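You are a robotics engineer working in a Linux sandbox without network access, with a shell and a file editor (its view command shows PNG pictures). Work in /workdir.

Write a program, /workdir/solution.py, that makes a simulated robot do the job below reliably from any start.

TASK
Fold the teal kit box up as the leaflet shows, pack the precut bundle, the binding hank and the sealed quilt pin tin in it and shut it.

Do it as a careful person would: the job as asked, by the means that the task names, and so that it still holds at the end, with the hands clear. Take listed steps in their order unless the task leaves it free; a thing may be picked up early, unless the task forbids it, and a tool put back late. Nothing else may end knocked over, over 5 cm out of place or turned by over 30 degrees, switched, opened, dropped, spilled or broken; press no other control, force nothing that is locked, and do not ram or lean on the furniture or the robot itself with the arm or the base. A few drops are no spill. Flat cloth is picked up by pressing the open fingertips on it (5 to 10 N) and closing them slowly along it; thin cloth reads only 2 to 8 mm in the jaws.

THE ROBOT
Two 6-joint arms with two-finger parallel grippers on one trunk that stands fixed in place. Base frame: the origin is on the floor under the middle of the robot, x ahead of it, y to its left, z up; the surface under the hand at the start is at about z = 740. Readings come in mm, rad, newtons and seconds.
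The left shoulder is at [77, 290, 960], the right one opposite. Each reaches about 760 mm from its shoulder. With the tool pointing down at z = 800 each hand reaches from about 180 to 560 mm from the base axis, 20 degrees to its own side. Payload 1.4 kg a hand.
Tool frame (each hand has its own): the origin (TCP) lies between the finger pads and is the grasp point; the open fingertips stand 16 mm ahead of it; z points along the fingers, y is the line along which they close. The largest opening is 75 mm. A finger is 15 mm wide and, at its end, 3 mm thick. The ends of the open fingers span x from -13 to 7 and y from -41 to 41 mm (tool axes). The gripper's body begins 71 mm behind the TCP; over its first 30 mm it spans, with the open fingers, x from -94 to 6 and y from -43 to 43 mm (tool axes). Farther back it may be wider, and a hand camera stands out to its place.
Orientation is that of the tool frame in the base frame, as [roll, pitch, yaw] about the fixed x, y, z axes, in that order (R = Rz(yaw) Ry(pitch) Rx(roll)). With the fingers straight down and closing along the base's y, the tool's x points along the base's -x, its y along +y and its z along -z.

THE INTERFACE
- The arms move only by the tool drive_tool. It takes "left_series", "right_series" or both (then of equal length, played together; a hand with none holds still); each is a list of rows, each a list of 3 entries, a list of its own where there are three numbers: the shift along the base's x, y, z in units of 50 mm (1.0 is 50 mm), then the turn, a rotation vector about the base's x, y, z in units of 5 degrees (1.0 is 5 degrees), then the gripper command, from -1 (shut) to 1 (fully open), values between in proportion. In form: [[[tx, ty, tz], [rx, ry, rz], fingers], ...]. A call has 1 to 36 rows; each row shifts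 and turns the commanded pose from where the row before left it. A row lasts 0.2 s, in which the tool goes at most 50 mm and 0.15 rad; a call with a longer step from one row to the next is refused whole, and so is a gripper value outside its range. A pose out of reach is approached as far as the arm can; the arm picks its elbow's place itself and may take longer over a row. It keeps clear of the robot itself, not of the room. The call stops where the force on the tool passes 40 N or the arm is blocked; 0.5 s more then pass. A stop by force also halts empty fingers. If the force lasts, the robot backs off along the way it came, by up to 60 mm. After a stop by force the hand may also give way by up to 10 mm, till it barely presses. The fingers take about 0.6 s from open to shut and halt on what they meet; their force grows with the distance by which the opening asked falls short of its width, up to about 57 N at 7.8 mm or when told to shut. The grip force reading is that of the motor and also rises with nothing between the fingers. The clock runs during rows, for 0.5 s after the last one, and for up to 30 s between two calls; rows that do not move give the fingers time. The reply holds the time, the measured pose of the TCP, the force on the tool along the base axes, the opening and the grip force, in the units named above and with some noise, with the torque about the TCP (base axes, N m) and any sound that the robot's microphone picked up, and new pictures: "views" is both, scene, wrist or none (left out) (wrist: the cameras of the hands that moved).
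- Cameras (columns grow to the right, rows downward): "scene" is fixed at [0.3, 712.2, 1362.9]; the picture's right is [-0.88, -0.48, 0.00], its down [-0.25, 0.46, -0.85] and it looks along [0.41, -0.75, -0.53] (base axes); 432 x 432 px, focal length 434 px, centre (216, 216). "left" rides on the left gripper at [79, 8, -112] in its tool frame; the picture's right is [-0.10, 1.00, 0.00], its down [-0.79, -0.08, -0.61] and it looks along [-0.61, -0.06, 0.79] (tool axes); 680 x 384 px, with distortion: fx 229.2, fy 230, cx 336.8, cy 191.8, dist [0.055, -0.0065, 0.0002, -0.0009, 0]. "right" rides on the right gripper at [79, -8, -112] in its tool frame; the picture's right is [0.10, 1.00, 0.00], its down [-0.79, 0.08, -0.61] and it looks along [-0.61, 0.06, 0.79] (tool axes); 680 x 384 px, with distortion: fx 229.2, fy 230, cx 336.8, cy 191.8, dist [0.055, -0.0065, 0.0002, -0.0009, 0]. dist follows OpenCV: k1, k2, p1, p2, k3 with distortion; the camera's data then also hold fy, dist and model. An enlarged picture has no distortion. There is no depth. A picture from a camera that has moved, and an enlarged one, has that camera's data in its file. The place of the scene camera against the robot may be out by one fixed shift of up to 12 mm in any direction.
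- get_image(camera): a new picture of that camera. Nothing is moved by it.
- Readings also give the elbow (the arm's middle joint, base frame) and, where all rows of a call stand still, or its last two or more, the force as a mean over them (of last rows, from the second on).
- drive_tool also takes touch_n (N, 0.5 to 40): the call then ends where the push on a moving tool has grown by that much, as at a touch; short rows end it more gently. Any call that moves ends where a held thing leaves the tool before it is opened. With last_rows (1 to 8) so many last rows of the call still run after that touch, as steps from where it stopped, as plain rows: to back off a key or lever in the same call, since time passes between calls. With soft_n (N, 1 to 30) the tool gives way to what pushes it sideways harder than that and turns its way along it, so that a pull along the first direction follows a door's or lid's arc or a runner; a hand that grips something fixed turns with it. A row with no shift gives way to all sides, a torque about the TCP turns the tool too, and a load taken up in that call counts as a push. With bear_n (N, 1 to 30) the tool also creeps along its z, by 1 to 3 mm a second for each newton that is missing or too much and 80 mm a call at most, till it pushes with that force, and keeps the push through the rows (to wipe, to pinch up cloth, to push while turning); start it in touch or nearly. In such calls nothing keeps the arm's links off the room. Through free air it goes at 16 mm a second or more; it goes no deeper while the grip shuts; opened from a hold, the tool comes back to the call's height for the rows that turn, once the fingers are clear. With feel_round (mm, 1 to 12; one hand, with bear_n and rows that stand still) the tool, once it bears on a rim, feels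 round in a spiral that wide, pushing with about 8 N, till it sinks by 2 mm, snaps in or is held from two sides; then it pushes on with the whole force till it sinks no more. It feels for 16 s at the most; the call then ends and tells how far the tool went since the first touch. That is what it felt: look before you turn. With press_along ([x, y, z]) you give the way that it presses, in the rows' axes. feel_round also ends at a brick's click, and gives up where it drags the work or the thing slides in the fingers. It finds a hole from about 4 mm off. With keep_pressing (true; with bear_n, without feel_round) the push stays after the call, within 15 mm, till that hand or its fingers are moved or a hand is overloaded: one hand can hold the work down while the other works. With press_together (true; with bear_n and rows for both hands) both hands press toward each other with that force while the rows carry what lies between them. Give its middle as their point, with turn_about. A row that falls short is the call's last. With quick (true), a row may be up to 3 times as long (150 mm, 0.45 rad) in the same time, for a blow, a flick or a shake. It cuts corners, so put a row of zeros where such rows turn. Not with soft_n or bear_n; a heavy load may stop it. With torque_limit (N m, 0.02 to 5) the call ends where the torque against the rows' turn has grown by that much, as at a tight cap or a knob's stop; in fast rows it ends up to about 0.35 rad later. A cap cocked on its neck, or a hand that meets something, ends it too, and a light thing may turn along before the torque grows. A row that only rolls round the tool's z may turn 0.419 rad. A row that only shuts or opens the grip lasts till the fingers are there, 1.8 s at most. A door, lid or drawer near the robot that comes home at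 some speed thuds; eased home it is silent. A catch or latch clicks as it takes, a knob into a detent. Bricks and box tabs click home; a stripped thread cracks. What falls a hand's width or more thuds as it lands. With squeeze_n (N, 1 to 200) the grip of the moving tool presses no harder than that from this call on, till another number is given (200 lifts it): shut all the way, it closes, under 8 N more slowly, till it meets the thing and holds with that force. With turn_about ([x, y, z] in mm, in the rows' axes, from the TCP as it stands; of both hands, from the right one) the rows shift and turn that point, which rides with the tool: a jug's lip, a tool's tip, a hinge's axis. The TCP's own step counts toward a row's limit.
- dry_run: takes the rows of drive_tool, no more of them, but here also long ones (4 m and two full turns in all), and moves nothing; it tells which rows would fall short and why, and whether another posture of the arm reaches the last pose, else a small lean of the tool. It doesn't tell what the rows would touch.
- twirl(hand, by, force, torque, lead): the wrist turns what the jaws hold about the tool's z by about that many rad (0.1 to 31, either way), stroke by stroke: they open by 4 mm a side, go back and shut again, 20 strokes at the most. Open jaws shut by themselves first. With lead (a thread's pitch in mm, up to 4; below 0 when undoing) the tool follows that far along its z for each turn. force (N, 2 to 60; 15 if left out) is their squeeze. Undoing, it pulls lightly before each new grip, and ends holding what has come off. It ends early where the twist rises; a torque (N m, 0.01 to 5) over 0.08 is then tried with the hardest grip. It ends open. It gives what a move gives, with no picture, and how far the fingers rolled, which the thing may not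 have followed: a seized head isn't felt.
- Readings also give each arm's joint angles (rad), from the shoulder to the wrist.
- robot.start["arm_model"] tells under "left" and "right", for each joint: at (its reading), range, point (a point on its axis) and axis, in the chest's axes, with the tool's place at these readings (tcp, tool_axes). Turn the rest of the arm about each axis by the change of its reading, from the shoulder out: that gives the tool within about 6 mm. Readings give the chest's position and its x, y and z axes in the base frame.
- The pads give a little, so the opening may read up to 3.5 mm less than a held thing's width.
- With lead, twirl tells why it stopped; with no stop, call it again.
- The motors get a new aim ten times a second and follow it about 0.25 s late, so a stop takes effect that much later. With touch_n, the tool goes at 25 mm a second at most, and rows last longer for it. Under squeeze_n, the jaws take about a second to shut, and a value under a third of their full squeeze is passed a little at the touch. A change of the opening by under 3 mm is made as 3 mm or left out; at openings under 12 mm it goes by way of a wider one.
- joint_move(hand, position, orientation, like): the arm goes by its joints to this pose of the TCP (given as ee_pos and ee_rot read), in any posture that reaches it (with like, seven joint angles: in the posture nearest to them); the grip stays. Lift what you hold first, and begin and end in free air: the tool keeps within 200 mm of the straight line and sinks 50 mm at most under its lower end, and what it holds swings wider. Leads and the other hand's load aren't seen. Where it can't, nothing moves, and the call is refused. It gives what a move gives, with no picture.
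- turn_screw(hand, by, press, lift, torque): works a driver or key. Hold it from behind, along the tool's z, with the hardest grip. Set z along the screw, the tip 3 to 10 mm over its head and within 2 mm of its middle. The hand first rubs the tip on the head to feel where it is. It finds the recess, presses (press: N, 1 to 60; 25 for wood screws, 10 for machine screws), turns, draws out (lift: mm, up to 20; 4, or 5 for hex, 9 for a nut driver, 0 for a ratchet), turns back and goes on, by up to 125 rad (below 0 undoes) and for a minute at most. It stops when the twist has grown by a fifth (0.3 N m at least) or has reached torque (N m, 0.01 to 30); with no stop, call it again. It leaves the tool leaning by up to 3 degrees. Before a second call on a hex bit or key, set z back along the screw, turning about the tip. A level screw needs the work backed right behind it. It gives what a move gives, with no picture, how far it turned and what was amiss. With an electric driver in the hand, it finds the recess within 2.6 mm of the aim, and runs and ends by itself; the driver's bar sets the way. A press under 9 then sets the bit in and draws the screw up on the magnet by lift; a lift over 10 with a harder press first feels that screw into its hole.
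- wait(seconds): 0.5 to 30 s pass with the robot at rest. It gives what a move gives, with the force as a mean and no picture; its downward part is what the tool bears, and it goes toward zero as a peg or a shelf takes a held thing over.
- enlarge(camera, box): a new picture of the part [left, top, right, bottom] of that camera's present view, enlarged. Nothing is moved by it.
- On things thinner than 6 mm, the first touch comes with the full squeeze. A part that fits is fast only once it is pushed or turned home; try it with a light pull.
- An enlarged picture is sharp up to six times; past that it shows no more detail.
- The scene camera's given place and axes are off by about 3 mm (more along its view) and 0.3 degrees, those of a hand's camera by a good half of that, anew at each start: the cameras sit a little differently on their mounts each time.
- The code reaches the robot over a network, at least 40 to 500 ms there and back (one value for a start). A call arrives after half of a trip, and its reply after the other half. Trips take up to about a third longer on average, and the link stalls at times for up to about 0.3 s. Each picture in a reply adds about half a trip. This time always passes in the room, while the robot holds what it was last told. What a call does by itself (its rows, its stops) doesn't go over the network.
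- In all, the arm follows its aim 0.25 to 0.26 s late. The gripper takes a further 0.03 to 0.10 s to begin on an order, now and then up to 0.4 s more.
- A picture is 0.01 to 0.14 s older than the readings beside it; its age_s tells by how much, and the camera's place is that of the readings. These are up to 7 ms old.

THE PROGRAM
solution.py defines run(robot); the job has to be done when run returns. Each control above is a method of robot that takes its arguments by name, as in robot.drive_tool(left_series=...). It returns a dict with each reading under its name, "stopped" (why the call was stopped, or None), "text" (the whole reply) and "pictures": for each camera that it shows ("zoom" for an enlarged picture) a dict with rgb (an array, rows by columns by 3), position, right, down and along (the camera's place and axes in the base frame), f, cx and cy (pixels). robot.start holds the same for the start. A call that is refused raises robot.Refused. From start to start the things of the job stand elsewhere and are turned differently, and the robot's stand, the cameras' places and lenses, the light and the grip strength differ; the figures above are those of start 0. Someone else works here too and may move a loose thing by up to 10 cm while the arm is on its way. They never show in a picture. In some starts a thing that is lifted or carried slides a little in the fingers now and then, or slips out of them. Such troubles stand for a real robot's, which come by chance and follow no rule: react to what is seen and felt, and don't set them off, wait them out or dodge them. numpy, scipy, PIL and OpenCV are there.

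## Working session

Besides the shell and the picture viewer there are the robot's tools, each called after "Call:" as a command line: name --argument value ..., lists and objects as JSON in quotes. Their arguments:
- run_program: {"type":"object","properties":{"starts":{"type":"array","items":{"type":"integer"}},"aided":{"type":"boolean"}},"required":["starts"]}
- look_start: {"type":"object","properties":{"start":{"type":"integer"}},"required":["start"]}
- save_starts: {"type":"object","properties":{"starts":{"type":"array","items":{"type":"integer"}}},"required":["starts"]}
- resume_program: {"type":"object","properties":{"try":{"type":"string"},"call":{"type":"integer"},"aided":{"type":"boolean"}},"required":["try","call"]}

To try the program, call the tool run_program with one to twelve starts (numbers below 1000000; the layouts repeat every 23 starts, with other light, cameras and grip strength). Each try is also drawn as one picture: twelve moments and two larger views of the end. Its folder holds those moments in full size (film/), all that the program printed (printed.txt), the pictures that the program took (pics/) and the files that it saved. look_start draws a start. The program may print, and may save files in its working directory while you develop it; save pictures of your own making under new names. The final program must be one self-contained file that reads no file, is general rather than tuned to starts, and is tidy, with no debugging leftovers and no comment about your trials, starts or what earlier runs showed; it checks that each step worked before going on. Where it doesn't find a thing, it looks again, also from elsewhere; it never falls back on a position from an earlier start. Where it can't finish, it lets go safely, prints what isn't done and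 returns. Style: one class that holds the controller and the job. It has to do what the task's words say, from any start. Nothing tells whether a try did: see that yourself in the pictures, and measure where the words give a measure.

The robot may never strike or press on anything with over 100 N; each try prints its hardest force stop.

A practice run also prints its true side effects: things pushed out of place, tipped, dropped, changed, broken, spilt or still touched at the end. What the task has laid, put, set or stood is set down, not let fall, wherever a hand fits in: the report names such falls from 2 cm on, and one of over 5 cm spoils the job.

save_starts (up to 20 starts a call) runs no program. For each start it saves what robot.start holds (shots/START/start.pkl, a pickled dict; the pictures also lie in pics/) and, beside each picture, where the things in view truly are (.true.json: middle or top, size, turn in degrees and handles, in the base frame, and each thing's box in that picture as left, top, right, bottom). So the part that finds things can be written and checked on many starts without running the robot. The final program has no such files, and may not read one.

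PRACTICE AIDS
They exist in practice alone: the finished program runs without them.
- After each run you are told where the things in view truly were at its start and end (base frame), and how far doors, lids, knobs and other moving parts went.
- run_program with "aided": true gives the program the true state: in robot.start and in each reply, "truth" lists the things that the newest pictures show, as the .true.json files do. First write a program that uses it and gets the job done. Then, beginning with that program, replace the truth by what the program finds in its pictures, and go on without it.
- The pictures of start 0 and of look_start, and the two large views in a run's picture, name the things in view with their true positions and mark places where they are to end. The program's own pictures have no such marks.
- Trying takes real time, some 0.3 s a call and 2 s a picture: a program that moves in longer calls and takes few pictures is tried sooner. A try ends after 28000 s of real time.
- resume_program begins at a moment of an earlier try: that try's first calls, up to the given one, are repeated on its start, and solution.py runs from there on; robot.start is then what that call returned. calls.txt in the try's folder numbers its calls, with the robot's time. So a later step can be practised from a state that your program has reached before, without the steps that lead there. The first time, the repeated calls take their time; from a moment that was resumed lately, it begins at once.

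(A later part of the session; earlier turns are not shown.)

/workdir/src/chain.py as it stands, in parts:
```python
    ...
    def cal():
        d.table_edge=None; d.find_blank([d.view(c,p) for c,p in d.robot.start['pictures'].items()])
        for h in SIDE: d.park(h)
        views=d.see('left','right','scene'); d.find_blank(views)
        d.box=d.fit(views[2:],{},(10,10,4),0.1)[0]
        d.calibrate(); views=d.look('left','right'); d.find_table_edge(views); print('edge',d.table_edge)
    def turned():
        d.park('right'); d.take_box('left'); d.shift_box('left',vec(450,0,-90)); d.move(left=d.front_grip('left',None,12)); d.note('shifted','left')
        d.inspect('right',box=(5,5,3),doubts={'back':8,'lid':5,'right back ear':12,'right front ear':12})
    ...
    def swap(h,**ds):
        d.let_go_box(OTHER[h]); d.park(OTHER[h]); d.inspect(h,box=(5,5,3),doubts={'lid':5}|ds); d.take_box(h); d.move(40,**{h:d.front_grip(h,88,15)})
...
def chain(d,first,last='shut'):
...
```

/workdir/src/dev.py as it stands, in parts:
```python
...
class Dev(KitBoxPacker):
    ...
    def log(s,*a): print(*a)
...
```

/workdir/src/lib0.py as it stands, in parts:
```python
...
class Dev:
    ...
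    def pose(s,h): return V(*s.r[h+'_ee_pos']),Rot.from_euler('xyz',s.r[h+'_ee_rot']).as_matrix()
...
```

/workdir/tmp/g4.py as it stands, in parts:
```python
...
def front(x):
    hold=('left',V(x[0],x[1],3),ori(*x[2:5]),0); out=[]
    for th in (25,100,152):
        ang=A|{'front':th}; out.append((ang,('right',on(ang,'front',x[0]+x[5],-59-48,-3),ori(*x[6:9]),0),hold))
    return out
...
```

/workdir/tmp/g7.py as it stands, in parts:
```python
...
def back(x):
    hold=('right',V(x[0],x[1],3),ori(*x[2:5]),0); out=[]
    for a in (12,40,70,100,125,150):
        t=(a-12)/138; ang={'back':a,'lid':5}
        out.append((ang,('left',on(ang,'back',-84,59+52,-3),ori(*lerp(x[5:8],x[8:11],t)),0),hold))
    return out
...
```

Call:
run_program --starts '[1,7,16,19,0,21]' --aided true

```text
start 1: the program ran to its end; ended at 707 s after 411 calls; force stops 0; side effects: kit box front is still touched; kit box right inner is still touched; picture: runs/076_start1/film.png
truly, at the start (base frame, mm): teal kit box middle [333.0, -12.0, 741.0], turned -104.0 degrees; precut bundle middle [353.0, -318.0, 749.0], turned 8.0 degrees; teal kit box inside top [337.0, -13.0, 743.0], turned -104.0 degrees; binding hank middle [355.0, 470.0, 748.0], turned 179.0 degrees; sealed quilt pin tin middle [505.0, -233.0, 748.0], turned 179.0 degrees; teal kit box right outer wall middle [303.0, -136.0, 741.0], turned to -0.0 degrees (shut 90.0, open 0.0); teal kit box left outer wall middle [363.0, 112.0, 741.0], turned to -0.0 degrees (shut 90.0, open 0.0); teal kit box right wall top middle [295.0, -168.0, 741.0], turned to 0.0 degrees (shut 90.0, open 0.0); teal kit box left front ear middle [277.0, 126.0, 741.0], turned to -0.0 degrees (shut 90.0, open 0.0); teal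 kit box left wall top middle [371.0, 143.0, 741.0], turned to 0.0 degrees (shut 90.0, open 0.0); teal kit box right inner wall middle [288.0, -199.0, 741.0], turned to 0.0 degrees (shut 90.0, open 0.0); teal kit box right back ear middle [389.0, -150.0, 741.0], turned to 0.0 degrees (shut 90.0, open 0.0); teal kit box right front ear middle [220.0, -109.0, 741.0], turned to -0.0 degrees (shut 90.0, open 0.0); teal kit box left inner wall middle [378.0, 174.0, 741.0], turned to 0.0 degrees (shut 90.0, open 0.0); teal kit box front wall middle [248.0, 8.0, 741.0], turned to 0.0 degrees (shut 90.0, open 0.0); teal kit box left back ear middle [446.0, 85.0, 741.0], turned to 0.0 degrees (shut 90.0, open 0.0)
truly, at the end (base frame, mm): teal kit box middle [466.0, 74.0, 741.0], turned -90.0 degrees; precut bundle middle [353.0, -318.0, 749.0], turned 8.0 degrees; teal kit box inside top [470.0, 74.0, 743.0], turned -90.0 degrees; binding hank middle [355.0, 470.0, 748.0], turned 179.0 degrees; sealed quilt pin tin middle [483.0, -246.0, 748.0], turned -155.0 degrees; teal kit box right front ear middle [427.0, -23.0, 774.0], turned to 86.5 degrees (shut 90.0, open 0.0); teal kit box front wall middle [401.0, 74.0, 770.0], turned to 77.8 degrees (shut 90.0, open 0.0); teal kit box right inner wall middle [466.0, -37.0, 804.0], turned to 65.7 degrees (shut 90.0, open 0.0); teal kit box right outer wall middle [466.0, -44.0, 763.0], turned to 48.7 degrees (shut 90.0, open 0.0); teal kit box right wall top middle [467.0, -63.0, 789.0], turned to 40.5 degrees (shut 90.0, open 0.0); teal kit box left back ear middle [549.0, 168.0, 771.0], turned to 92.6 degrees (shut 90.0, open 0.0); teal kit box left front ear middle [426.0, 168.0, 774.0], turned to 91.2 degrees (shut 90.0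, open 0.0); teal kit box right back ear middle [550.0, -21.0, 771.0], turned to 89.3 degrees (shut 90.0, open 0.0); teal kit box back wall middle [554.0, 74.0, 745.0], turned to 6.6 degrees (shut 90.0, open 0.0); teal kit box left outer wall middle [465.0, 201.0, 742.0], turned to 0.2 degrees (shut 90.0, open 0.0); teal kit box left lid wing middle [639.0, 180.0, 766.0], turned to 30.3 degrees (shut 90.0, open 0.0)
truly, parts that move: teal kit box right outer wall turns from 90 (shut) to 0 (open) degrees: -0 at the start, -0 to 90.5 on the way, 48.7 at the end; teal kit box left outer wall turns from 90 (shut) to 0 (open) degrees: -0 at the start, -0 to 4.3 on the way, 0.2 at the end; teal kit box right wall top turns from 90 (shut) to 0 (open) degrees: 0 at the start, 0 to 72.8 on the way, 40.5 at the end; teal kit box left front ear turns from 90 (shut) to 0 (open) degrees: -0 at the start, -28.6 to 172 on the way, 91.2 at the end; teal kit box left wall top turns from 90 (shut) to 0 (open) degrees: 0 at the start, 0 to 1.8 on the way, 1 at the end; teal kit box right inner wall turns from 90 (shut) to 0 (open) degrees: 0 at the start, 0 to 112.1 on the way, 65.7 at the end; teal kit box right back ear turns from 90 (shut) to 0 (open) degrees: 0 at the start, 0 to 170.6 on the way, 89.3 at the end; teal kit box right front ear turns from 90 (shut) to 0 (open) degrees: -0 at the start, -28.6 to 163.8 on the way, 86.5 at the end
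FAILED in lside Setback('the left hand does not reach [560. 187. 749.]')
cal@57 lid@98 pose@125 front0@143 back0@166 back@200 front@233 turned@246 rears@291 rside@352 swap@368 lears@411

start 7: the program ran to its end; ended at 468 s after 236 calls; force stops 1, the hardest at 40 N; side effects: kit box is still touched; picture: runs/076_start7/film.png
truly, at the start (base frame, mm): teal kit box middle [374.0, -50.0, 741.0], turned -73.0 degrees; precut bundle middle [403.0, -444.0, 749.0], turned 0.0 degrees; teal kit box inside top [378.0, -49.0, 743.0], turned -73.0 degrees; binding hank middle [399.0, 366.0, 748.0], turned -159.0 degrees; sealed quilt pin tin middle [470.0, -321.0, 748.0], turned 67.0 degrees; teal kit box right front ear middle [326.0, -191.0, 741.0], turned to -0.0 degrees (shut 90.0, open 0.0); teal kit box right inner wall middle [429.0, -234.0, 741.0], turned to 0.0 degrees (shut 90.0, open 0.0); teal kit box right wall top middle [420.0, -203.0, 741.0], turned to 0.0 degrees (shut 90.0, open 0.0); teal kit box right outer wall middle [411.0, -172.0, 741.0], turned to -0.0 degrees (shut 90.0, open 0.0); teal kit box left front ear middle [257.0, 41.0, 741.0], turned to -0.0 degrees (shut 90.0, open 0.0); teal kit box left outer wall middle [338.0, 72.0, 741.0], turned to -0.0 degrees (shut 90.0, open 0.0); teal kit box left wall top middle [328.0, 103.0, 741.0], turned to 0.0 degrees (shut 90.0, open 0.0); teal kit box left inner wall middle [319.0, 134.0, 741.0], turned to 0.0 degrees (shut 90.0, open 0.0); teal kit box front wall middle [290.0, -75.0, 741.0], turned to 0.0 degrees (shut 90.0, open 0.0); teal kit box right back ear middle [492.0, -141.0, 741.0], turned to 0.0 degrees (shut 90.0, open 0.0); teal kit box left back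 ear middle [423.0, 91.0, 741.0], turned to 0.0 degrees (shut 90.0, open 0.0)
truly, at the end (base frame, mm): teal kit box middle [442.0, -57.0, 741.0], turned -56.0 degrees; precut bundle middle [403.0, -444.0, 749.0], turned 0.0 degrees; teal kit box inside top [445.0, -55.0, 743.0], turned -56.0 degrees; binding hank middle [447.0, 332.0, 748.0], turned -154.0 degrees; sealed quilt pin tin middle [470.0, -321.0, 748.0], turned 67.0 degrees; teal kit box back wall middle [514.0, -8.0, 748.0], turned to 13.1 degrees (shut 90.0, open 0.0); teal kit box left outer wall middle [370.0, 48.0, 742.0], turned to 0.2 degrees (shut 90.0, open 0.0); teal kit box left back ear middle [444.0, 91.0, 748.0], turned to 0.4 degrees (shut 90.0, open 0.0); teal kit box front wall middle [370.0, -107.0, 747.0], turned to 11.3 degrees (shut 90.0, open 0.0); teal kit box left wall top middle [352.0, 74.0, 742.0], turned to 0.1 degrees (shut 90.0, open 0.0); teal kit box left front ear middle [303.0, -6.0, 747.0], turned to 0.1 degrees (shut 90.0, open 0.0); teal kit box right front ear middle [440.0, -206.0, 747.0], turned to 0.1 degrees (shut 90.0, open 0.0); teal kit box left inner wall middle [334.0, 101.0, 742.0], turned to 0.0 degrees (shut 90.0, open 0.0); teal kit box lid middle [584.0, 40.0, 767.0], turned to -0.5 degrees (shut 90.0, open 0.0); teal kit box right outer wall middle [514.0, -162.0, 741.0], turned to 0.0 degrees (shut 90.0, open 0.0); teal kit box left lid wing middle [523.0, 125.0, 779.0], turned to 35.0 degrees (shut 90.0, open 0.0)
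truly, parts that move: teal kit box right front ear turns from 90 (shut) to 0 (open) degrees: -0 at the start, -0 to 0.1 on the way, 0.1 at the end; teal kit box right inner wall turns from 90 (shut) to 0 (open) degrees: 0 at the start, 0 to 0 on the way, -0 at the end; teal kit box right wall top turns from 90 (shut) to 0 (open) degrees: 0 at the start, 0 to 0 on the way, 0 at the end; teal kit box right outer wall turns from 90 (shut) to 0 (open) degrees: -0 at the start, -0.1 to 1.5 on the way, 0 at the end; teal kit box left front ear turns from 90 (shut) to 0 (open) degrees: -0 at the start, -0 to 0.1 on the way, 0.1 at the end; teal kit box left outer wall turns from 90 (shut) to 0 (open) degrees: -0 at the start, -0 to 1.7 on the way, 0.2 at the end; teal kit box left wall top turns from 90 (shut) to 0 (open) degrees: 0 at the start, 0 to 0.1 on the way, 0.1 at the end; teal kit box left inner wall turns from 90 (shut) to 0 (open) degrees: 0 at the start, 0 to 0 on the way, 0 at the end
FAILED in front Setback('the right hand does not reach [ 341. -159.  769.]')
cal@54 lid@96 pose@152 front0@173 back0@195 back@229

start 16: the program ran to its end; ended at 231 s after 112 calls; force stops 0; side effects: kit box front is still touched; picture: runs/076_start16/film.png
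truly, at the start (base frame, mm): teal kit box middle [426.0, -43.0, 741.0], turned -122.0 degrees; precut bundle middle [462.0, -337.0, 749.0], turned -164.0 degrees; teal kit box inside top [429.0, -45.0, 743.0], turned -122.0 degrees; binding hank middle [414.0, 366.0, 748.0], turned 138.0 degrees; sealed quilt pin tin middle [647.0, -335.0, 748.0], turned -80.0 degrees; teal kit box right inner wall middle [325.0, -206.0, 741.0], turned to 0.0 degrees (shut 90.0, open 0.0); teal kit box left front ear middle [416.0, 106.0, 741.0], turned to -0.0 degrees (shut 90.0, open 0.0); teal kit box right back ear middle [436.0, -191.0, 741.0], turned to 0.0 degrees (shut 90.0, open 0.0); teal kit box right wall top middle [342.0, -179.0, 741.0], turned to 0.0 degrees (shut 90.0, open 0.0); teal kit box front wall middle [351.0, 3.0, 741.0], turned to 0.0 degrees (shut 90.0, open 0.0); teal kit box right outer wall middle [359.0, -151.0, 741.0], turned to -0.0 degrees (shut 90.0, open 0.0); teal kit box right lid wing middle [518.0, -228.0, 741.0], turned to 0.0 degrees (shut 90.0, open 0.0); teal kit box left outer wall middle [493.0, 65.0, 741.0], turned to -0.0 degrees (shut 90.0, open 0.0); teal kit box left wall top middle [510.0, 93.0, 741.0], turned to 0.0 degrees (shut 90.0, open 0.0); teal kit box right front ear middle [288.0, -100.0, 741.0], turned to -0.0 degrees (shut 90.0, open 0.0); teal kit box left inner wall middle [527.0, 120.0, 741.0], turned to 0.0 degrees (shut 90.0, open 0.0)
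truly, at the end (base frame, mm): teal kit box middle [459.0, -18.0, 742.0], turned -29.0 degrees; precut bundle middle [462.0, -337.0, 749.0], turned -164.0 degrees; teal kit box inside top [461.0, -15.0, 743.0], turned -29.0 degrees; binding hank middle [414.0, 366.0, 748.0], turned 138.0 degrees; sealed quilt pin tin middle [647.0, -335.0, 748.0], turned -80.0 degrees; teal kit box front wall middle [417.0, -95.0, 741.0], turned to -0.0 degrees (shut 90.0, open 0.0); teal kit box left lid wing middle [448.0, 188.0, 751.0], turned to 0.1 degrees (shut 90.0, open 0.0); teal kit box left front ear middle [312.0, -37.0, 742.0], turned to 0.1 degrees (shut 90.0, open 0.0); teal kit box left back ear middle [394.0, 116.0, 744.0], turned to 0.4 degrees (shut 90.0, open 0.0); teal kit box left outer wall middle [347.0, 43.0, 742.0], turned to 0.0 degrees (shut 90.0, open 0.0); teal kit box right front ear middle [524.0, -152.0, 742.0], turned to 0.1 degrees (shut 90.0, open 0.0); teal kit box left wall top middle [319.0, 58.0, 742.0], turned to 0.1 degrees (shut 90.0, open 0.0); teal kit box right outer wall middle [571.0, -79.0, 742.0], turned to 0.0 degrees (shut 90.0, open 0.0); teal kit box back wall middle [501.0, 59.0, 744.0], turned to 4.5 degrees (shut 90.0, open 0.0); teal kit box lid middle [542.0, 135.0, 751.0], turned to -0.0 degrees (shut 90.0, open 0.0); teal kit box left inner wall middle [291.0, 73.0, 742.0], turned to -0.0 degrees (shut 90.0, open 0.0)
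truly, parts that move: teal kit box right inner wall turns from 90 (shut) to 0 (open) degrees: 0 at the start, 0 to 0 on the way, 0 at the end; teal kit box left front ear turns from 90 (shut) to 0 (open) degrees: -0 at the start, -0 to 0.1 on the way, 0.1 at the end; teal kit box right back ear turns from 90 (shut) to 0 (open) degrees: 0 at the start, 0 to 0 on the way, 0 at the end; teal kit box right wall top turns from 90 (shut) to 0 (open) degrees: 0 at the start, 0 to 0 on the way, 0 at the end; teal kit box front wall turns from 90 (shut) to 0 (open) degrees: 0 at the start, -2.2 to 0.5 on the way, -0 at the end; teal kit box right outer wall turns from 90 (shut) to 0 (open) degrees: -0 at the start, -0 to -0 on the way, 0 at the end; teal kit box right lid wing turns from 90 (shut) to 0 (open) degrees: 0 at the start, 0 to 0 on the way, 0 at the end; teal kit box left outer wall turns from 90 (shut) to 0 (open) degrees: -0 at the start, -0 to 1.1 on the way, 0 at the end
FAILED in front0 Setback('the left hand does not reach [413. 215. 751.]')
cal@53 lid@93 pose@108

start 19: the program ran to its end; ended at 957 s after 576 calls; force stops 0; side effects: none; picture: runs/076_start19/film.png
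truly, at the start (base frame, mm): teal kit box middle [463.0, -45.0, 741.0], turned -81.0 degrees; precut bundle middle [567.0, -341.0, 749.0], turned 65.0 degrees; teal kit box inside top [466.0, -44.0, 743.0], turned -81.0 degrees; binding hank middle [555.0, 411.0, 748.0], turned -178.0 degrees; sealed quilt pin tin middle [630.0, -224.0, 748.0], turned -167.0 degrees; teal kit box left front ear middle [357.0, 61.0, 741.0], turned to -0.0 degrees (shut 90.0, open 0.0); teal kit box left wall top middle [437.0, 113.0, 741.0], turned to 0.0 degrees (shut 90.0, open 0.0); teal kit box left inner wall middle [432.0, 144.0, 741.0], turned to 0.0 degrees (shut 90.0, open 0.0); teal kit box left outer wall middle [442.0, 81.0, 741.0], turned to -0.0 degrees (shut 90.0, open 0.0); teal kit box right front ear middle [396.0, -178.0, 741.0], turned to -0.0 degrees (shut 90.0, open 0.0); teal kit box front wall middle [376.0, -59.0, 741.0], turned to 0.0 degrees (shut 90.0, open 0.0); teal kit box left back ear middle [529.0, 88.0, 741.0], turned to 0.0 degrees (shut 90.0, open 0.0); teal kit box right outer wall middle [483.0, -171.0, 741.0], turned to -0.0 degrees (shut 90.0, open 0.0); teal kit box right wall top middle [488.0, -203.0, 741.0], turned to 0.0 degrees (shut 90.0, open 0.0); teal kit box right inner wall middle [493.0, -234.0, 741.0], turned to 0.0 degrees (shut 90.0, open 0.0); teal kit box back wall middle [550.0, -31.0, 741.0], turned to -0.0 degrees (shut 90.0, open 0.0)
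truly, at the end (base frame, mm): teal kit box middle [443.0, -4.0, 741.0], turned -90.0 degrees; precut bundle middle [567.0, -341.0, 749.0], turned 65.0 degrees; binding hank middle [555.0, 411.0, 748.0], turned -178.0 degrees; sealed quilt pin tin middle [630.0, -224.0, 748.0], turned -167.0 degrees; teal kit box left wall top middle [442.0, 91.0, 800.0], turned to 80.9 degrees (shut 90.0, open 0.0); teal kit box lid middle [443.0, -4.0, 797.0], turned to 91.0 degrees (shut 90.0, open 0.0); teal kit box left lid wing middle [442.0, 82.0, 776.0], turned to 93.2 degrees (shut 90.0, open 0.0); teal kit box right wall top middle [443.0, -99.0, 800.0], turned to 88.0 degrees (shut 90.0, open 0.0); teal kit box left inner wall middle [442.0, 87.0, 772.0], turned to 98.3 degrees (shut 90.0, open 0.0); teal kit box front wall middle [383.0, -4.0, 770.0], turned to 89.1 degrees (shut 90.0, open 0.0); teal kit box tuck flap middle [386.0, -4.0, 769.0], turned to 88.6 degrees (shut 90.0, open 0.0); teal kit box left outer wall middle [442.0, 94.0, 771.0], turned to 89.6 degrees (shut 90.0, open 0.0); teal kit box right lid wing middle [443.0, -90.0, 776.0], turned to 93.4 degrees (shut 90.0, open 0.0); teal kit box right inner wall middle [443.0, -96.0, 771.0], turned to 91.3 degrees (shut 90.0, open 0.0); teal kit box right outer wall middle [443.0, -103.0, 771.0], turned to 89.5 degrees (shut 90.0, open 0.0); teal kit box back wall middle [501.0, -4.0, 771.0], turned to 91.3 degrees (shut 90.0, open 0.0)
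truly, parts that move: teal kit box left front ear turns from 90 (shut) to 0 (open) degrees: -0 at the start, -36 to 172 on the way, 89.5 at the end; teal kit box left wall top turns from 90 (shut) to 0 (open) degrees: 0 at the start, 0 to 99.3 on the way, 80.9 at the end; teal kit box left inner wall turns from 90 (shut) to 0 (open) degrees: 0 at the start, 0 to 110.3 on the way, 98.3 at the end; teal kit box left outer wall turns from 90 (shut) to 0 (open) degrees: -0 at the start, -0 to 90.5 on the way, 89.6 at the end; teal kit box right front ear turns from 90 (shut) to 0 (open) degrees: -0 at the start, -36 to 167.6 on the way, 89.5 at the end; teal kit box front wall turns from 90 (shut) to 0 (open) degrees: 0 at the start, -2.6 to 149.3 on the way, 89.1 at the end; teal kit box left back ear turns from 90 (shut) to 0 (open) degrees: 0 at the start, -78.4 to 172 on the way, 89.5 at the end; teal kit box right outer wall turns from 90 (shut) to 0 (open) degrees: -0 at the start, -0.1 to 90.5 on the way, 89.5 at the end
cal@57 lid@99 pose@114 front0@131 back0@154 back@188 front@222 turned@234 rears@277 rside@338 swap@355 lears@400 lside@446 lwing@476 swap2@487 rwing@516 tuck@533 shut@576

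start 0: the program ran to its end; ended at 427 s after 194 calls; force stops 0; side effects: kit box is still touched; picture: runs/076_start0/film.png
truly, at the start (base frame, mm): teal kit box middle [469.0, -41.0, 741.0], turned -78.0 degrees; precut bundle middle [696.0, -241.0, 749.0], turned 114.0 degrees; teal kit box inside top [473.0, -40.0, 743.0], turned -78.0 degrees; binding hank middle [536.0, 334.0, 748.0], turned -50.0 degrees; sealed quilt pin tin middle [349.0, -256.0, 748.0], turned 41.0 degrees; teal kit box right front ear middle [409.0, -178.0, 741.0], turned to -0.0 degrees (shut 90.0, open 0.0); teal kit box left front ear middle [358.0, 59.0, 741.0], turned to -0.0 degrees (shut 90.0, open 0.0); teal kit box front wall middle [383.0, -59.0, 741.0], turned to 0.0 degrees (shut 90.0, open 0.0); teal kit box left inner wall middle [428.0, 146.0, 741.0], turned to 0.0 degrees (shut 90.0, open 0.0); teal kit box left wall top middle [435.0, 115.0, 741.0], turned to 0.0 degrees (shut 90.0, open 0.0); teal kit box left outer wall middle [442.0, 84.0, 741.0], turned to -0.0 degrees (shut 90.0, open 0.0); teal kit box right outer wall middle [495.0, -166.0, 741.0], turned to -0.0 degrees (shut 90.0, open 0.0); teal kit box right wall top middle [502.0, -197.0, 741.0], turned to 0.0 degrees (shut 90.0, open 0.0); teal kit box right inner wall middle [509.0, -228.0, 741.0], turned to 0.0 degrees (shut 90.0, open 0.0); teal kit box left back ear middle [528.0, 96.0, 741.0], turned to 0.0 degrees (shut 90.0, open 0.0); teal kit box right back ear middle [579.0, -141.0, 741.0], turned to 0.0 degrees (shut 90.0, open 0.0)
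truly, at the end (base frame, mm): teal kit box middle [418.0, -88.0, 741.0], turned -79.0 degrees; precut bundle middle [696.0, -241.0, 749.0], turned 114.0 degrees; teal kit box inside top [422.0, -87.0, 743.0], turned -79.0 degrees; binding hank middle [536.0, 334.0, 748.0], turned -50.0 degrees; sealed quilt pin tin middle [331.0, -268.0, 748.0], turned 52.0 degrees; teal kit box back wall middle [493.0, -74.0, 765.0], turned to 53.1 degrees (shut 90.0, open 0.0); teal kit box left outer wall middle [393.0, 37.0, 741.0], turned to 0.0 degrees (shut 90.0, open 0.0); teal kit box left back ear middle [468.0, 45.0, 764.0], turned to 1.4 degrees (shut 90.0, open 0.0); teal kit box front wall middle [332.0, -105.0, 748.0], turned to 12.7 degrees (shut 90.0, open 0.0); teal kit box left wall top middle [387.0, 69.0, 742.0], turned to 0.4 degrees (shut 90.0, open 0.0); teal kit box left front ear middle [310.0, 14.0, 748.0], turned to 0.1 degrees (shut 90.0, open 0.0); teal kit box right front ear middle [356.0, -223.0, 748.0], turned to 0.4 degrees (shut 90.0, open 0.0); teal kit box lid middle [547.0, -63.0, 831.0], turned to -3.9 degrees (shut 90.0, open 0.0); teal kit box left lid wing middle [517.0, 36.0, 842.0], turned to 42.6 degrees (shut 90.0, open 0.0); teal kit box left inner wall middle [381.0, 100.0, 742.0], turned to 0.0 degrees (shut 90.0, open 0.0); teal kit box right outer wall middle [442.0, -213.0, 741.0], turned to 0.0 degrees (shut 90.0, open 0.0)
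truly, parts that move: teal kit box right front ear turns from 90 (shut) to 0 (open) degrees: -0 at the start, -0 to 0.5 on the way, 0.4 at the end; teal kit box left front ear turns from 90 (shut) to 0 (open) degrees: -0 at the start, -0 to 0.1 on the way, 0.1 at the end; teal kit box front wall turns from 90 (shut) to 0 (open) degrees: 0 at the start, -2.2 to 38.8 on the way, 12.7 at the end; teal kit box left inner wall turns from 90 (shut) to 0 (open) degrees: 0 at the start, 0 to 0 on the way, 0 at the end; teal kit box left wall top turns from 90 (shut) to 0 (open) degrees: 0 at the start, 0 to 0.4 on the way, 0.4 at the end; teal kit box left outer wall turns from 90 (shut) to 0 (open) degrees: -0 at the start, -0.8 to 2 on the way, 0 at the end; teal kit box right outer wall turns from 90 (shut) to 0 (open) degrees: -0 at the start, -0 to 2 on the way, 0 at the end; teal kit box right wall top turns from 90 (shut) to 0 (open) degrees: 0 at the start, 0 to 0 on the way, -0 at the end
FAILED in front Setback('the right hand does not reach [ 291. -145.  769.]')
cal@54 lid@96 pose@111 front0@131 back0@153 back@188

start 21: the program ran to its end; ended at 442 s after 229 calls; force stops 0; side effects: none; picture: runs/076_start21/film.png
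truly, at the start (base frame, mm): teal kit box middle [434.0, -104.0, 741.0], turned -74.0 degrees; precut bundle middle [433.0, -404.0, 749.0], turned -16.0 degrees; teal kit box inside top [438.0, -103.0, 743.0], turned -74.0 degrees; binding hank middle [558.0, 278.0, 748.0], turned 111.0 degrees; sealed quilt pin tin middle [650.0, -379.0, 748.0], turned 25.0 degrees; teal kit box left front ear middle [317.0, -12.0, 741.0], turned to -0.0 degrees (shut 90.0, open 0.0); teal kit box left wall top middle [390.0, 50.0, 741.0], turned to 0.0 degrees (shut 90.0, open 0.0); teal kit box left inner wall middle [381.0, 80.0, 741.0], turned to 0.0 degrees (shut 90.0, open 0.0); teal kit box left outer wall middle [399.0, 18.0, 741.0], turned to -0.0 degrees (shut 90.0, open 0.0); teal kit box front wall middle [350.0, -128.0, 741.0], turned to 0.0 degrees (shut 90.0, open 0.0); teal kit box right front ear middle [384.0, -244.0, 741.0], turned to -0.0 degrees (shut 90.0, open 0.0); teal kit box left back ear middle [484.0, 36.0, 741.0], turned to 0.0 degrees (shut 90.0, open 0.0); teal kit box right outer wall middle [470.0, -227.0, 741.0], turned to -0.0 degrees (shut 90.0, open 0.0); teal kit box right wall top middle [479.0, -258.0, 741.0], turned to 0.0 degrees (shut 90.0, open 0.0); teal kit box right inner wall middle [487.0, -288.0, 741.0], turned to 0.0 degrees (shut 90.0, open 0.0); teal kit box back wall middle [519.0, -80.0, 741.0], turned to -0.0 degrees (shut 90.0, open 0.0)
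truly, at the end (base frame, mm): teal kit box middle [452.0, -34.0, 741.0], turned -43.0 degrees; precut bundle middle [433.0, -404.0, 749.0], turned -16.0 degrees; teal kit box inside top [454.0, -31.0, 743.0], turned -43.0 degrees; binding hank middle [557.0, 282.0, 748.0], turned 106.0 degrees; sealed quilt pin tin middle [650.0, -379.0, 748.0], turned 25.0 degrees; teal kit box back wall middle [512.0, 31.0, 742.0], turned to 0.0 degrees (shut 90.0, open 0.0); teal kit box left outer wall middle [358.0, 53.0, 742.0], turned to 0.0 degrees (shut 90.0, open 0.0); teal kit box front wall middle [392.0, -98.0, 742.0], turned to 0.0 degrees (shut 90.0, open 0.0); teal kit box left back ear middle [422.0, 112.0, 742.0], turned to 0.4 degrees (shut 90.0, open 0.0); teal kit box left wall top middle [335.0, 75.0, 742.0], turned to 0.0 degrees (shut 90.0, open 0.0); teal kit box left front ear middle [304.0, -15.0, 742.0], turned to 0.1 degrees (shut 90.0, open 0.0); teal kit box left inner wall middle [311.0, 97.0, 742.0], turned to 0.0 degrees (shut 90.0, open 0.0); teal kit box lid middle [571.0, 94.0, 741.0], turned to -0.0 degrees (shut 90.0, open 0.0); teal kit box right outer wall middle [545.0, -120.0, 741.0], turned to -0.0 degrees (shut 90.0, open 0.0); teal kit box right back ear middle [599.0, -52.0, 742.0], turned to 0.1 degrees (shut 90.0, open 0.0); teal kit box left lid wing middle [492.0, 169.0, 742.0], turned to 0.0 degrees (shut 90.0, open 0.0)
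truly, parts that move: teal kit box left front ear turns from 90 (shut) to 0 (open) degrees: -0 at the start, -0 to 0.1 on the way, 0.1 at the end; teal kit box left wall top turns from 90 (shut) to 0 (open) degrees: 0 at the start, 0 to 0 on the way, 0 at the end; teal kit box left inner wall turns from 90 (shut) to 0 (open) degrees: 0 at the start, 0 to 0 on the way, 0 at the end; teal kit box left outer wall turns from 90 (shut) to 0 (open) degrees: -0 at the start, -0 to 1.3 on the way, 0 at the end; teal kit box front wall turns from 90 (shut) to 0 (open) degrees: 0 at the start, -2.4 to 0.8 on the way, 0 at the end; teal kit box right front ear turns from 90 (shut) to 0 (open) degrees: -0 at the start, -0 to 0.1 on the way, 0.1 at the end; teal kit box left back ear turns from 90 (shut) to 0 (open) degrees: 0 at the start, 0 to 0.5 on the way, 0.4 at the end; teal kit box right outer wall turns from 90 (shut) to 0 (open) degrees: -0 at the start, -0 to -0 on the way, -0 at the end
FAILED in turned Setback('the left hand does not reach [285. -73. 742.]')
cal@54 lid@103 pose@124 front0@142 back0@165 back@197 front@228
```

```bash
cd /workdir
cat > lg.sh <<'E'
#!/bin/bash
# lg.sh rundir first last [-t]
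awk -v a="===== $2" -v b="MARK $3 " 'index($0,a)==1&&length($0)==length(a){p=1} p{print} p&&index($0,b)==1{exit}' /workdir/runs/$1/log.txt | { if [ "$4" = -t ]; then cat; else grep -v '^    \[.*\] e '; fi; } | grep -v '^resync\|^       [lr]\|^  seen\|^MARK\|^  File\|^    ~\|^Trace' | sed 's/  */ /g;s/\[ /[/g;s/\. / /g;s/\.\]/]/g' | cut -c1-${W:-150}
E
chmod +x lg.sh; for s in 1 7 0 21 16; do echo "#### $s"; ./lg.sh 076_start$s lid back | grep -v "^ *self\.\|^ *\^\|^ *raise\|^ *print\|^ *q =" | head -44; done
```

```text
#### 1
===== lid
look [328.8 -18.3 -91.8] [-2.2 -6.3 -0.8] 
look [330.7 -28.6 -65.1] [-3.3 -6.6 -1.1] 
rocked 23 r p=[-69.8 -110.6 0.2] err=[1 -1.3 -0.1] F=[0 0 -3.3] w=0.0
 [327 -22 -66] 19 front=-3 lo=1
under l p=[-56.1 249.7 9.1] err=[1.9 2.7 2.3] F=[0 0 0] w=0.0
 [334 -27 -67] 3 front=-0
bent l p=[-61.6 212 103.2] err=[-4.2 0.3 -2.5] F=[-0 -1.7 3.2] w=0.0
 [336 -28 -67] front=1 back=30 lid=11
look [334.6 -34.4 -67.9] [-1.4 -7.4 -0.9] back=8/10 lid=2/0
oracle [336 -27 -67] back=10 lid=0
===== pose
look [365.2 -45.3 -49 ] [13.2 -27.3 9 ] back=10/4
look [400.9 -5.9 -34.6] [-1.1 -7.9 -1.6] back=10/4
look [444 -15.5 -28.8] [-3 -6.5 -0.8] back=10/4
look [454.4 -23.2 -29.1] [-4.6 -6.2 -0.1] back=10/4
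===== front0
tilted l p=[-112.1 93.3 169.4] err=[-7.9 -2.7 -10.4] F=[0 0 0.7] w=0.0
 [455 -31 -31] 39 front=39 back=17 lid=3 lw=12
look [459.7 -26.5 -31.3] [-2.3 -7.5 -0.3] front=11/12 back=6/6 lid=-1/-0 lw=2/1
oracle [462 -19 -31] front=12 back=6 lid=-0 lw=1
===== back0
part l p=[-96.1 69.1 138.6] err=[2.7 -1.9 4.3] F=[0 -0.9 0.3] w=0.0
 [463 -21 -33] back=7 lid=-2? lw=30
look [460.3 -29.7 -33.7] [-2.7 -8.7 -0.7] back=6/7 lid=0/-2 lw=31/30
oracle [463 -21 -33] 
===== back
look [459.4 -30.2 -33.9] [-3.6 -9.2 -0.9] 
over l p=[-54.3 8.9 3.3] err=[-6.4 -2.3 -9.7] F=[-0 -0.1 -1 ] w=0.0
 [461 -35 -42] lid=-1 lo=0
look [474.6 -21.8 -34 ] [13.6 13.2 8 ] back=46/8 lid=-25/-1 lbe=-20/0 lw=31/30 rbe=-35/0
oracle [461 -35 -42] 
#### 7
===== lid
look [348.7 -28.2 -61.4] [4.7 -0.2 -0.4] 
look [337 -24.7 -62.1] [6 0.3 -0.1] 
rocked 23 r p=[-69.7 -108.7 0.5] err=[1.5 0.7 0.3] F=[0 0 -2.9] w=0.0
 [326 -25 -63] 16 front=-2 lo=1
under l p=[-58.4 248.2 6.8] err=[-0.4 1.2 0 ] F=[0 0 0] w=0.0
 [331 -30 -64] 2 front=-0
bent l p=[-59.8 211.1 103.4] err=[-2.6 -3.3 -2.8] F=[-0 -1.9 3.6] w=0.0
 [333 -30 -65] front=1 back=30 lid=11
look [337.9 -30.4 -65.5] [4.9 -0.4 -0.5] back=8/10 lid=3/0
oracle [333 -30 -65] back=10 lid=0
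===== pose
look [342.3 -24.9 -60.6] [2.3 1.1 0.4] back=10/4
look [356.7 -19.3 -54.7] [2.7 1.7 0.3] back=10/4
look [352.8 -25.4 -52.3] [-1.2 -5.4 2.7] back=10/4
 >> ['stopped in row 4 (right hand): the force on the tool passed its limit at 40 N (the readings are from after the stop); the commanded pose is now 
look [357.5 -19.5 -53.9] [3.5 1.5 1.1] back=10/3
look [359.6 -26.7 -52 ] [4.6 -7.7 2 ] back=10/4
look [364.4 -16.6 -52.4] [6.4 -0.6 -0.4] back=10/4
look [370.8 -25.6 -48.4] [5.8 -8.6 1.6] back=10/4
look [414.2 -8.8 -37.3] [4.2 0.2 -0.3] back=10/3
look [449.1 -19.1 -31.3] [3.1 0.9 -0.3] back=10/4
===== front0
tilted l p=[-109.6 97.2 172.3] err=[-5.4 1.2 -7.5] F=[0 0 0.7] w=0.0
 [443 -35 -35] 38 front=38 back=19 lid=4 lw=13 ro=1
look [454.2 -24.7 -35.2] [3.2 -0.7 -0.2] front=21/11 back=2/6 lid=0/-0 lw=1/1
oracle [451 -24 -35] 3 front=11 back=6 lid=-0 lw=1
===== back0
part l p=[-99.3 66.9 137.9] err=[-3.5 -5.3 -1 ] F=[0 -0.7 0.2] w=0.0
 [452 -27 -38] back=11 lid=7? lw=29
look [457.8 -27 -38 ] [5.8 0 -0 ] back=12/11 lid=-2/-2 lw=-2/29
oracle [452 -27 -38] lid=-2?
===== back
look [455.3 -27.9 -38.2] [3.3 -0.9 -0.2] 
over l p=[-51.7 7 6 ] err=[-2.6 -0.1 -7.2] F=[0 -0.1 -1 ] w=0.0
 [442 -57 -56] back=13 lid=-0 lw=35 lo=0 ro=0
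look [465.9 -42.4 -48.7] [23.9 14.6 7.3] back=44/13 lid=-16/-0 lbe=-3/0 lw=35/35 rbe=-26/0
oracle [442 -57 -56] 
#### 0
===== lid
look [447.9 -28.7 -60.2] [10.9 -9.7 -0.2] 
look [441.8 -25.2 -62.3] [13.8 -9.2 -0.3] 
rocked 23 r p=[-71 -107 0] err=[-2.2 1 -0.2] F=[0 0 -3.4] w=0.0
 [426 -16 -63] 10 front=-2 lo=1
under l p=[-57.6 248.6 7.8] err=[0.4 1.7 1.1] F=[0 0 0] w=0.0
 [429 -20 -64] 3 front=-0
bent l p=[-62.3 210.8 100.8] err=[-6.5 -6.2 -6.8] F=[0 -2.1 4 ] w=0.0
 [430 -21 -65] front=1 back=30 lid=11
look [440.5 -29 -65.5] [10.5 -8 -0.5] back=9/10 lid=2/0
oracle [430 -21 -65] back=10 lid=0
===== pose
look [455.6 -14.5 -24.2] [7.6 -7.5 -0.2] back=10/4
look [458.1 -25.6 -30.5] [10.1 -5.6 0.5] back=10/4
===== front0
tilted l p=[-112.5 94.6 168.7] err=[-8.2 -1.4 -11.1] F=[0 0 0.7] w=0.0
 [443 -33 -33] 39 front=39 back=17 lid=2 lw=12 ro=1
look [461.1 -28.3 -32.7] [10.1 -7.3 0.3] front=12/12 back=6/6 lid=-1/-0 lw=2/1
oracle [451 -21 -33] front=12 back=6 lid=-0 lw=1
===== back0
part l p=[-100.1 67 134.4] err=[-1.6 -6.2 0.5] F=[0 -1.3 0.4] w=0.0
 [452 -22 -34] back=7 lid=-2? lw=31 ro=0
look [462.8 -29.6 -34 ] [10.8 -7.6 -0 ] back=6/7 lid=0/-2 lw=32/31
oracle [452 -22 -34] 
===== back
look [463.3 -29.7 -34 ] [11.3 -7.7 0 ] 
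over l p=[-60.8 10.4 4.5] err=[-19.2 5 -10.2] F=[0 -0.1 -1 ] w=0.0
 [418 -88 -79] back=64 lid=-4 lbe=1 lw=76 lo=0
look [514.2 -41 -32.2] [96.2 47 46.8] back=115/53 lid=4/-4 lbe=-26/1 lw=32/43 rbe=-61/0
oracle [418 -88 -79] back=53 lw=43
#### 21
===== lid
look [402.5 -61.8 -63.2] [-1.5 -2.8 -0.2] 
look [382.8 -31.9 -62.1] [-1.2 -2.9 -0.1] 
look [375.6 -26.5 -61.9] [-1.4 -2.5 0.1] 
rocked 28 r p=[-70.7 -105.8 -1.3] err=[-1.4 8.3 -0.9] F=[0 0 -2.6] w=0.0
 [374 -24 -62] 13 front=-2 lo=1
under l p=[-57 247.4 7.1] err=[1 0.4 0.3] F=[0 0 0] w=0.0
 [380 -31 -66] 2 front=-0 lid=1 lo=1
bent l p=[-57.8 214.4 106.1] err=[0.9 1.8 0.4] F=[-0 -0.2 0.3] w=0.0
 [380 -31 -66] front=1 lid=-0
look [378.4 -32 -66.2] [-1.6 -1 -0.2] back=-3/0 lid=3/-0
oracle [380 -31 -66] 
===== pose
look [410.1 -16.7 -46.6] [-1.9 -2.7 -0.6] 
look [449.7 -19.7 -35.9] [-0.3 -2.7 0.1] 
look [453.9 -22.8 -33.1] [-0.1 -2.8 -1.1] 
===== front0
tilted l p=[-100.6 96.5 187.5] err=[3.6 0.5 7.7] F=[0 0 0.7] w=0.0
 [454 -20 -32] front=-0
look [451.7 -21.5 -32.8] [-2.3 -1.5 0.2] front=-0/0 back=-0/-0 lid=1/0 lw=-1/0
oracle [454 -20 -33] 
===== back0
part l p=[-99.9 65.2 137.9] err=[1 -0.3 3.1] F=[-0 -0.3 0.1] w=0.0
 [454 -19 -33] 
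look [454 -20.1 -32.6] [0 -1.1 0.4] back=0/0 lid=-0/-0 lw=-4/0
oracle [454 -19 -33] 
===== back
look [453.1 -21.1 -32.7] [-0.9 -2.1 0.3] 
over l p=[-56.8 8.4 5.3] err=[-5.1 -0.8 -8.1] F=[-0 -0.1 -1 ] w=0.0
 [452 -33 -43] 
look [451.2 -34.6 -43.1] [-0.8 -1.6 -0.1] back=5/0 lid=-7/-0 lbe=-37/0 lw=-7/0 rbe=-30/0
oracle [452 -33 -43] 
#### 16
===== lid
look [397 -19.4 -91.1] [0 -6.4 -0.1] 
look [382.7 -15.5 -60.8] [-0.3 -7.5 -0.8] 
rocked 25 r p=[-70.6 -107.6 0.9] err=[-0.6 1.2 0.9] F=[0 0 -3.5] w=0.0
 [379 -8 -61] 15 front=-2 lo=1
under l p=[-57 249.7 8.3] err=[1 2.8 1.5] F=[0 0 0] w=0.0
 [385 -15 -64] 2 front=0 back=1 lid=1
bent l p=[-62 212.3 102.3] err=[-4.6 -1.4 -3.7] F=[0 -1.3 2.5] w=0.0
 [385 -16 -64] back=28 lid=11
look [384.9 -22.9 -64.1] [-0.1 -6.9 -0.1] back=8/9 lid=2/1
oracle [385 -16 -64] back=9 lid=1
===== pose
look [443.9 -1 -29.9] [-0.1 -6 0.1] 
look [458.8 -22.9 -28.4] [-0.2 -4.9 0.6] 
===== front0
 ~~~~^^
<run_path>.Setback: the left hand does not reach [413 215 751]
```

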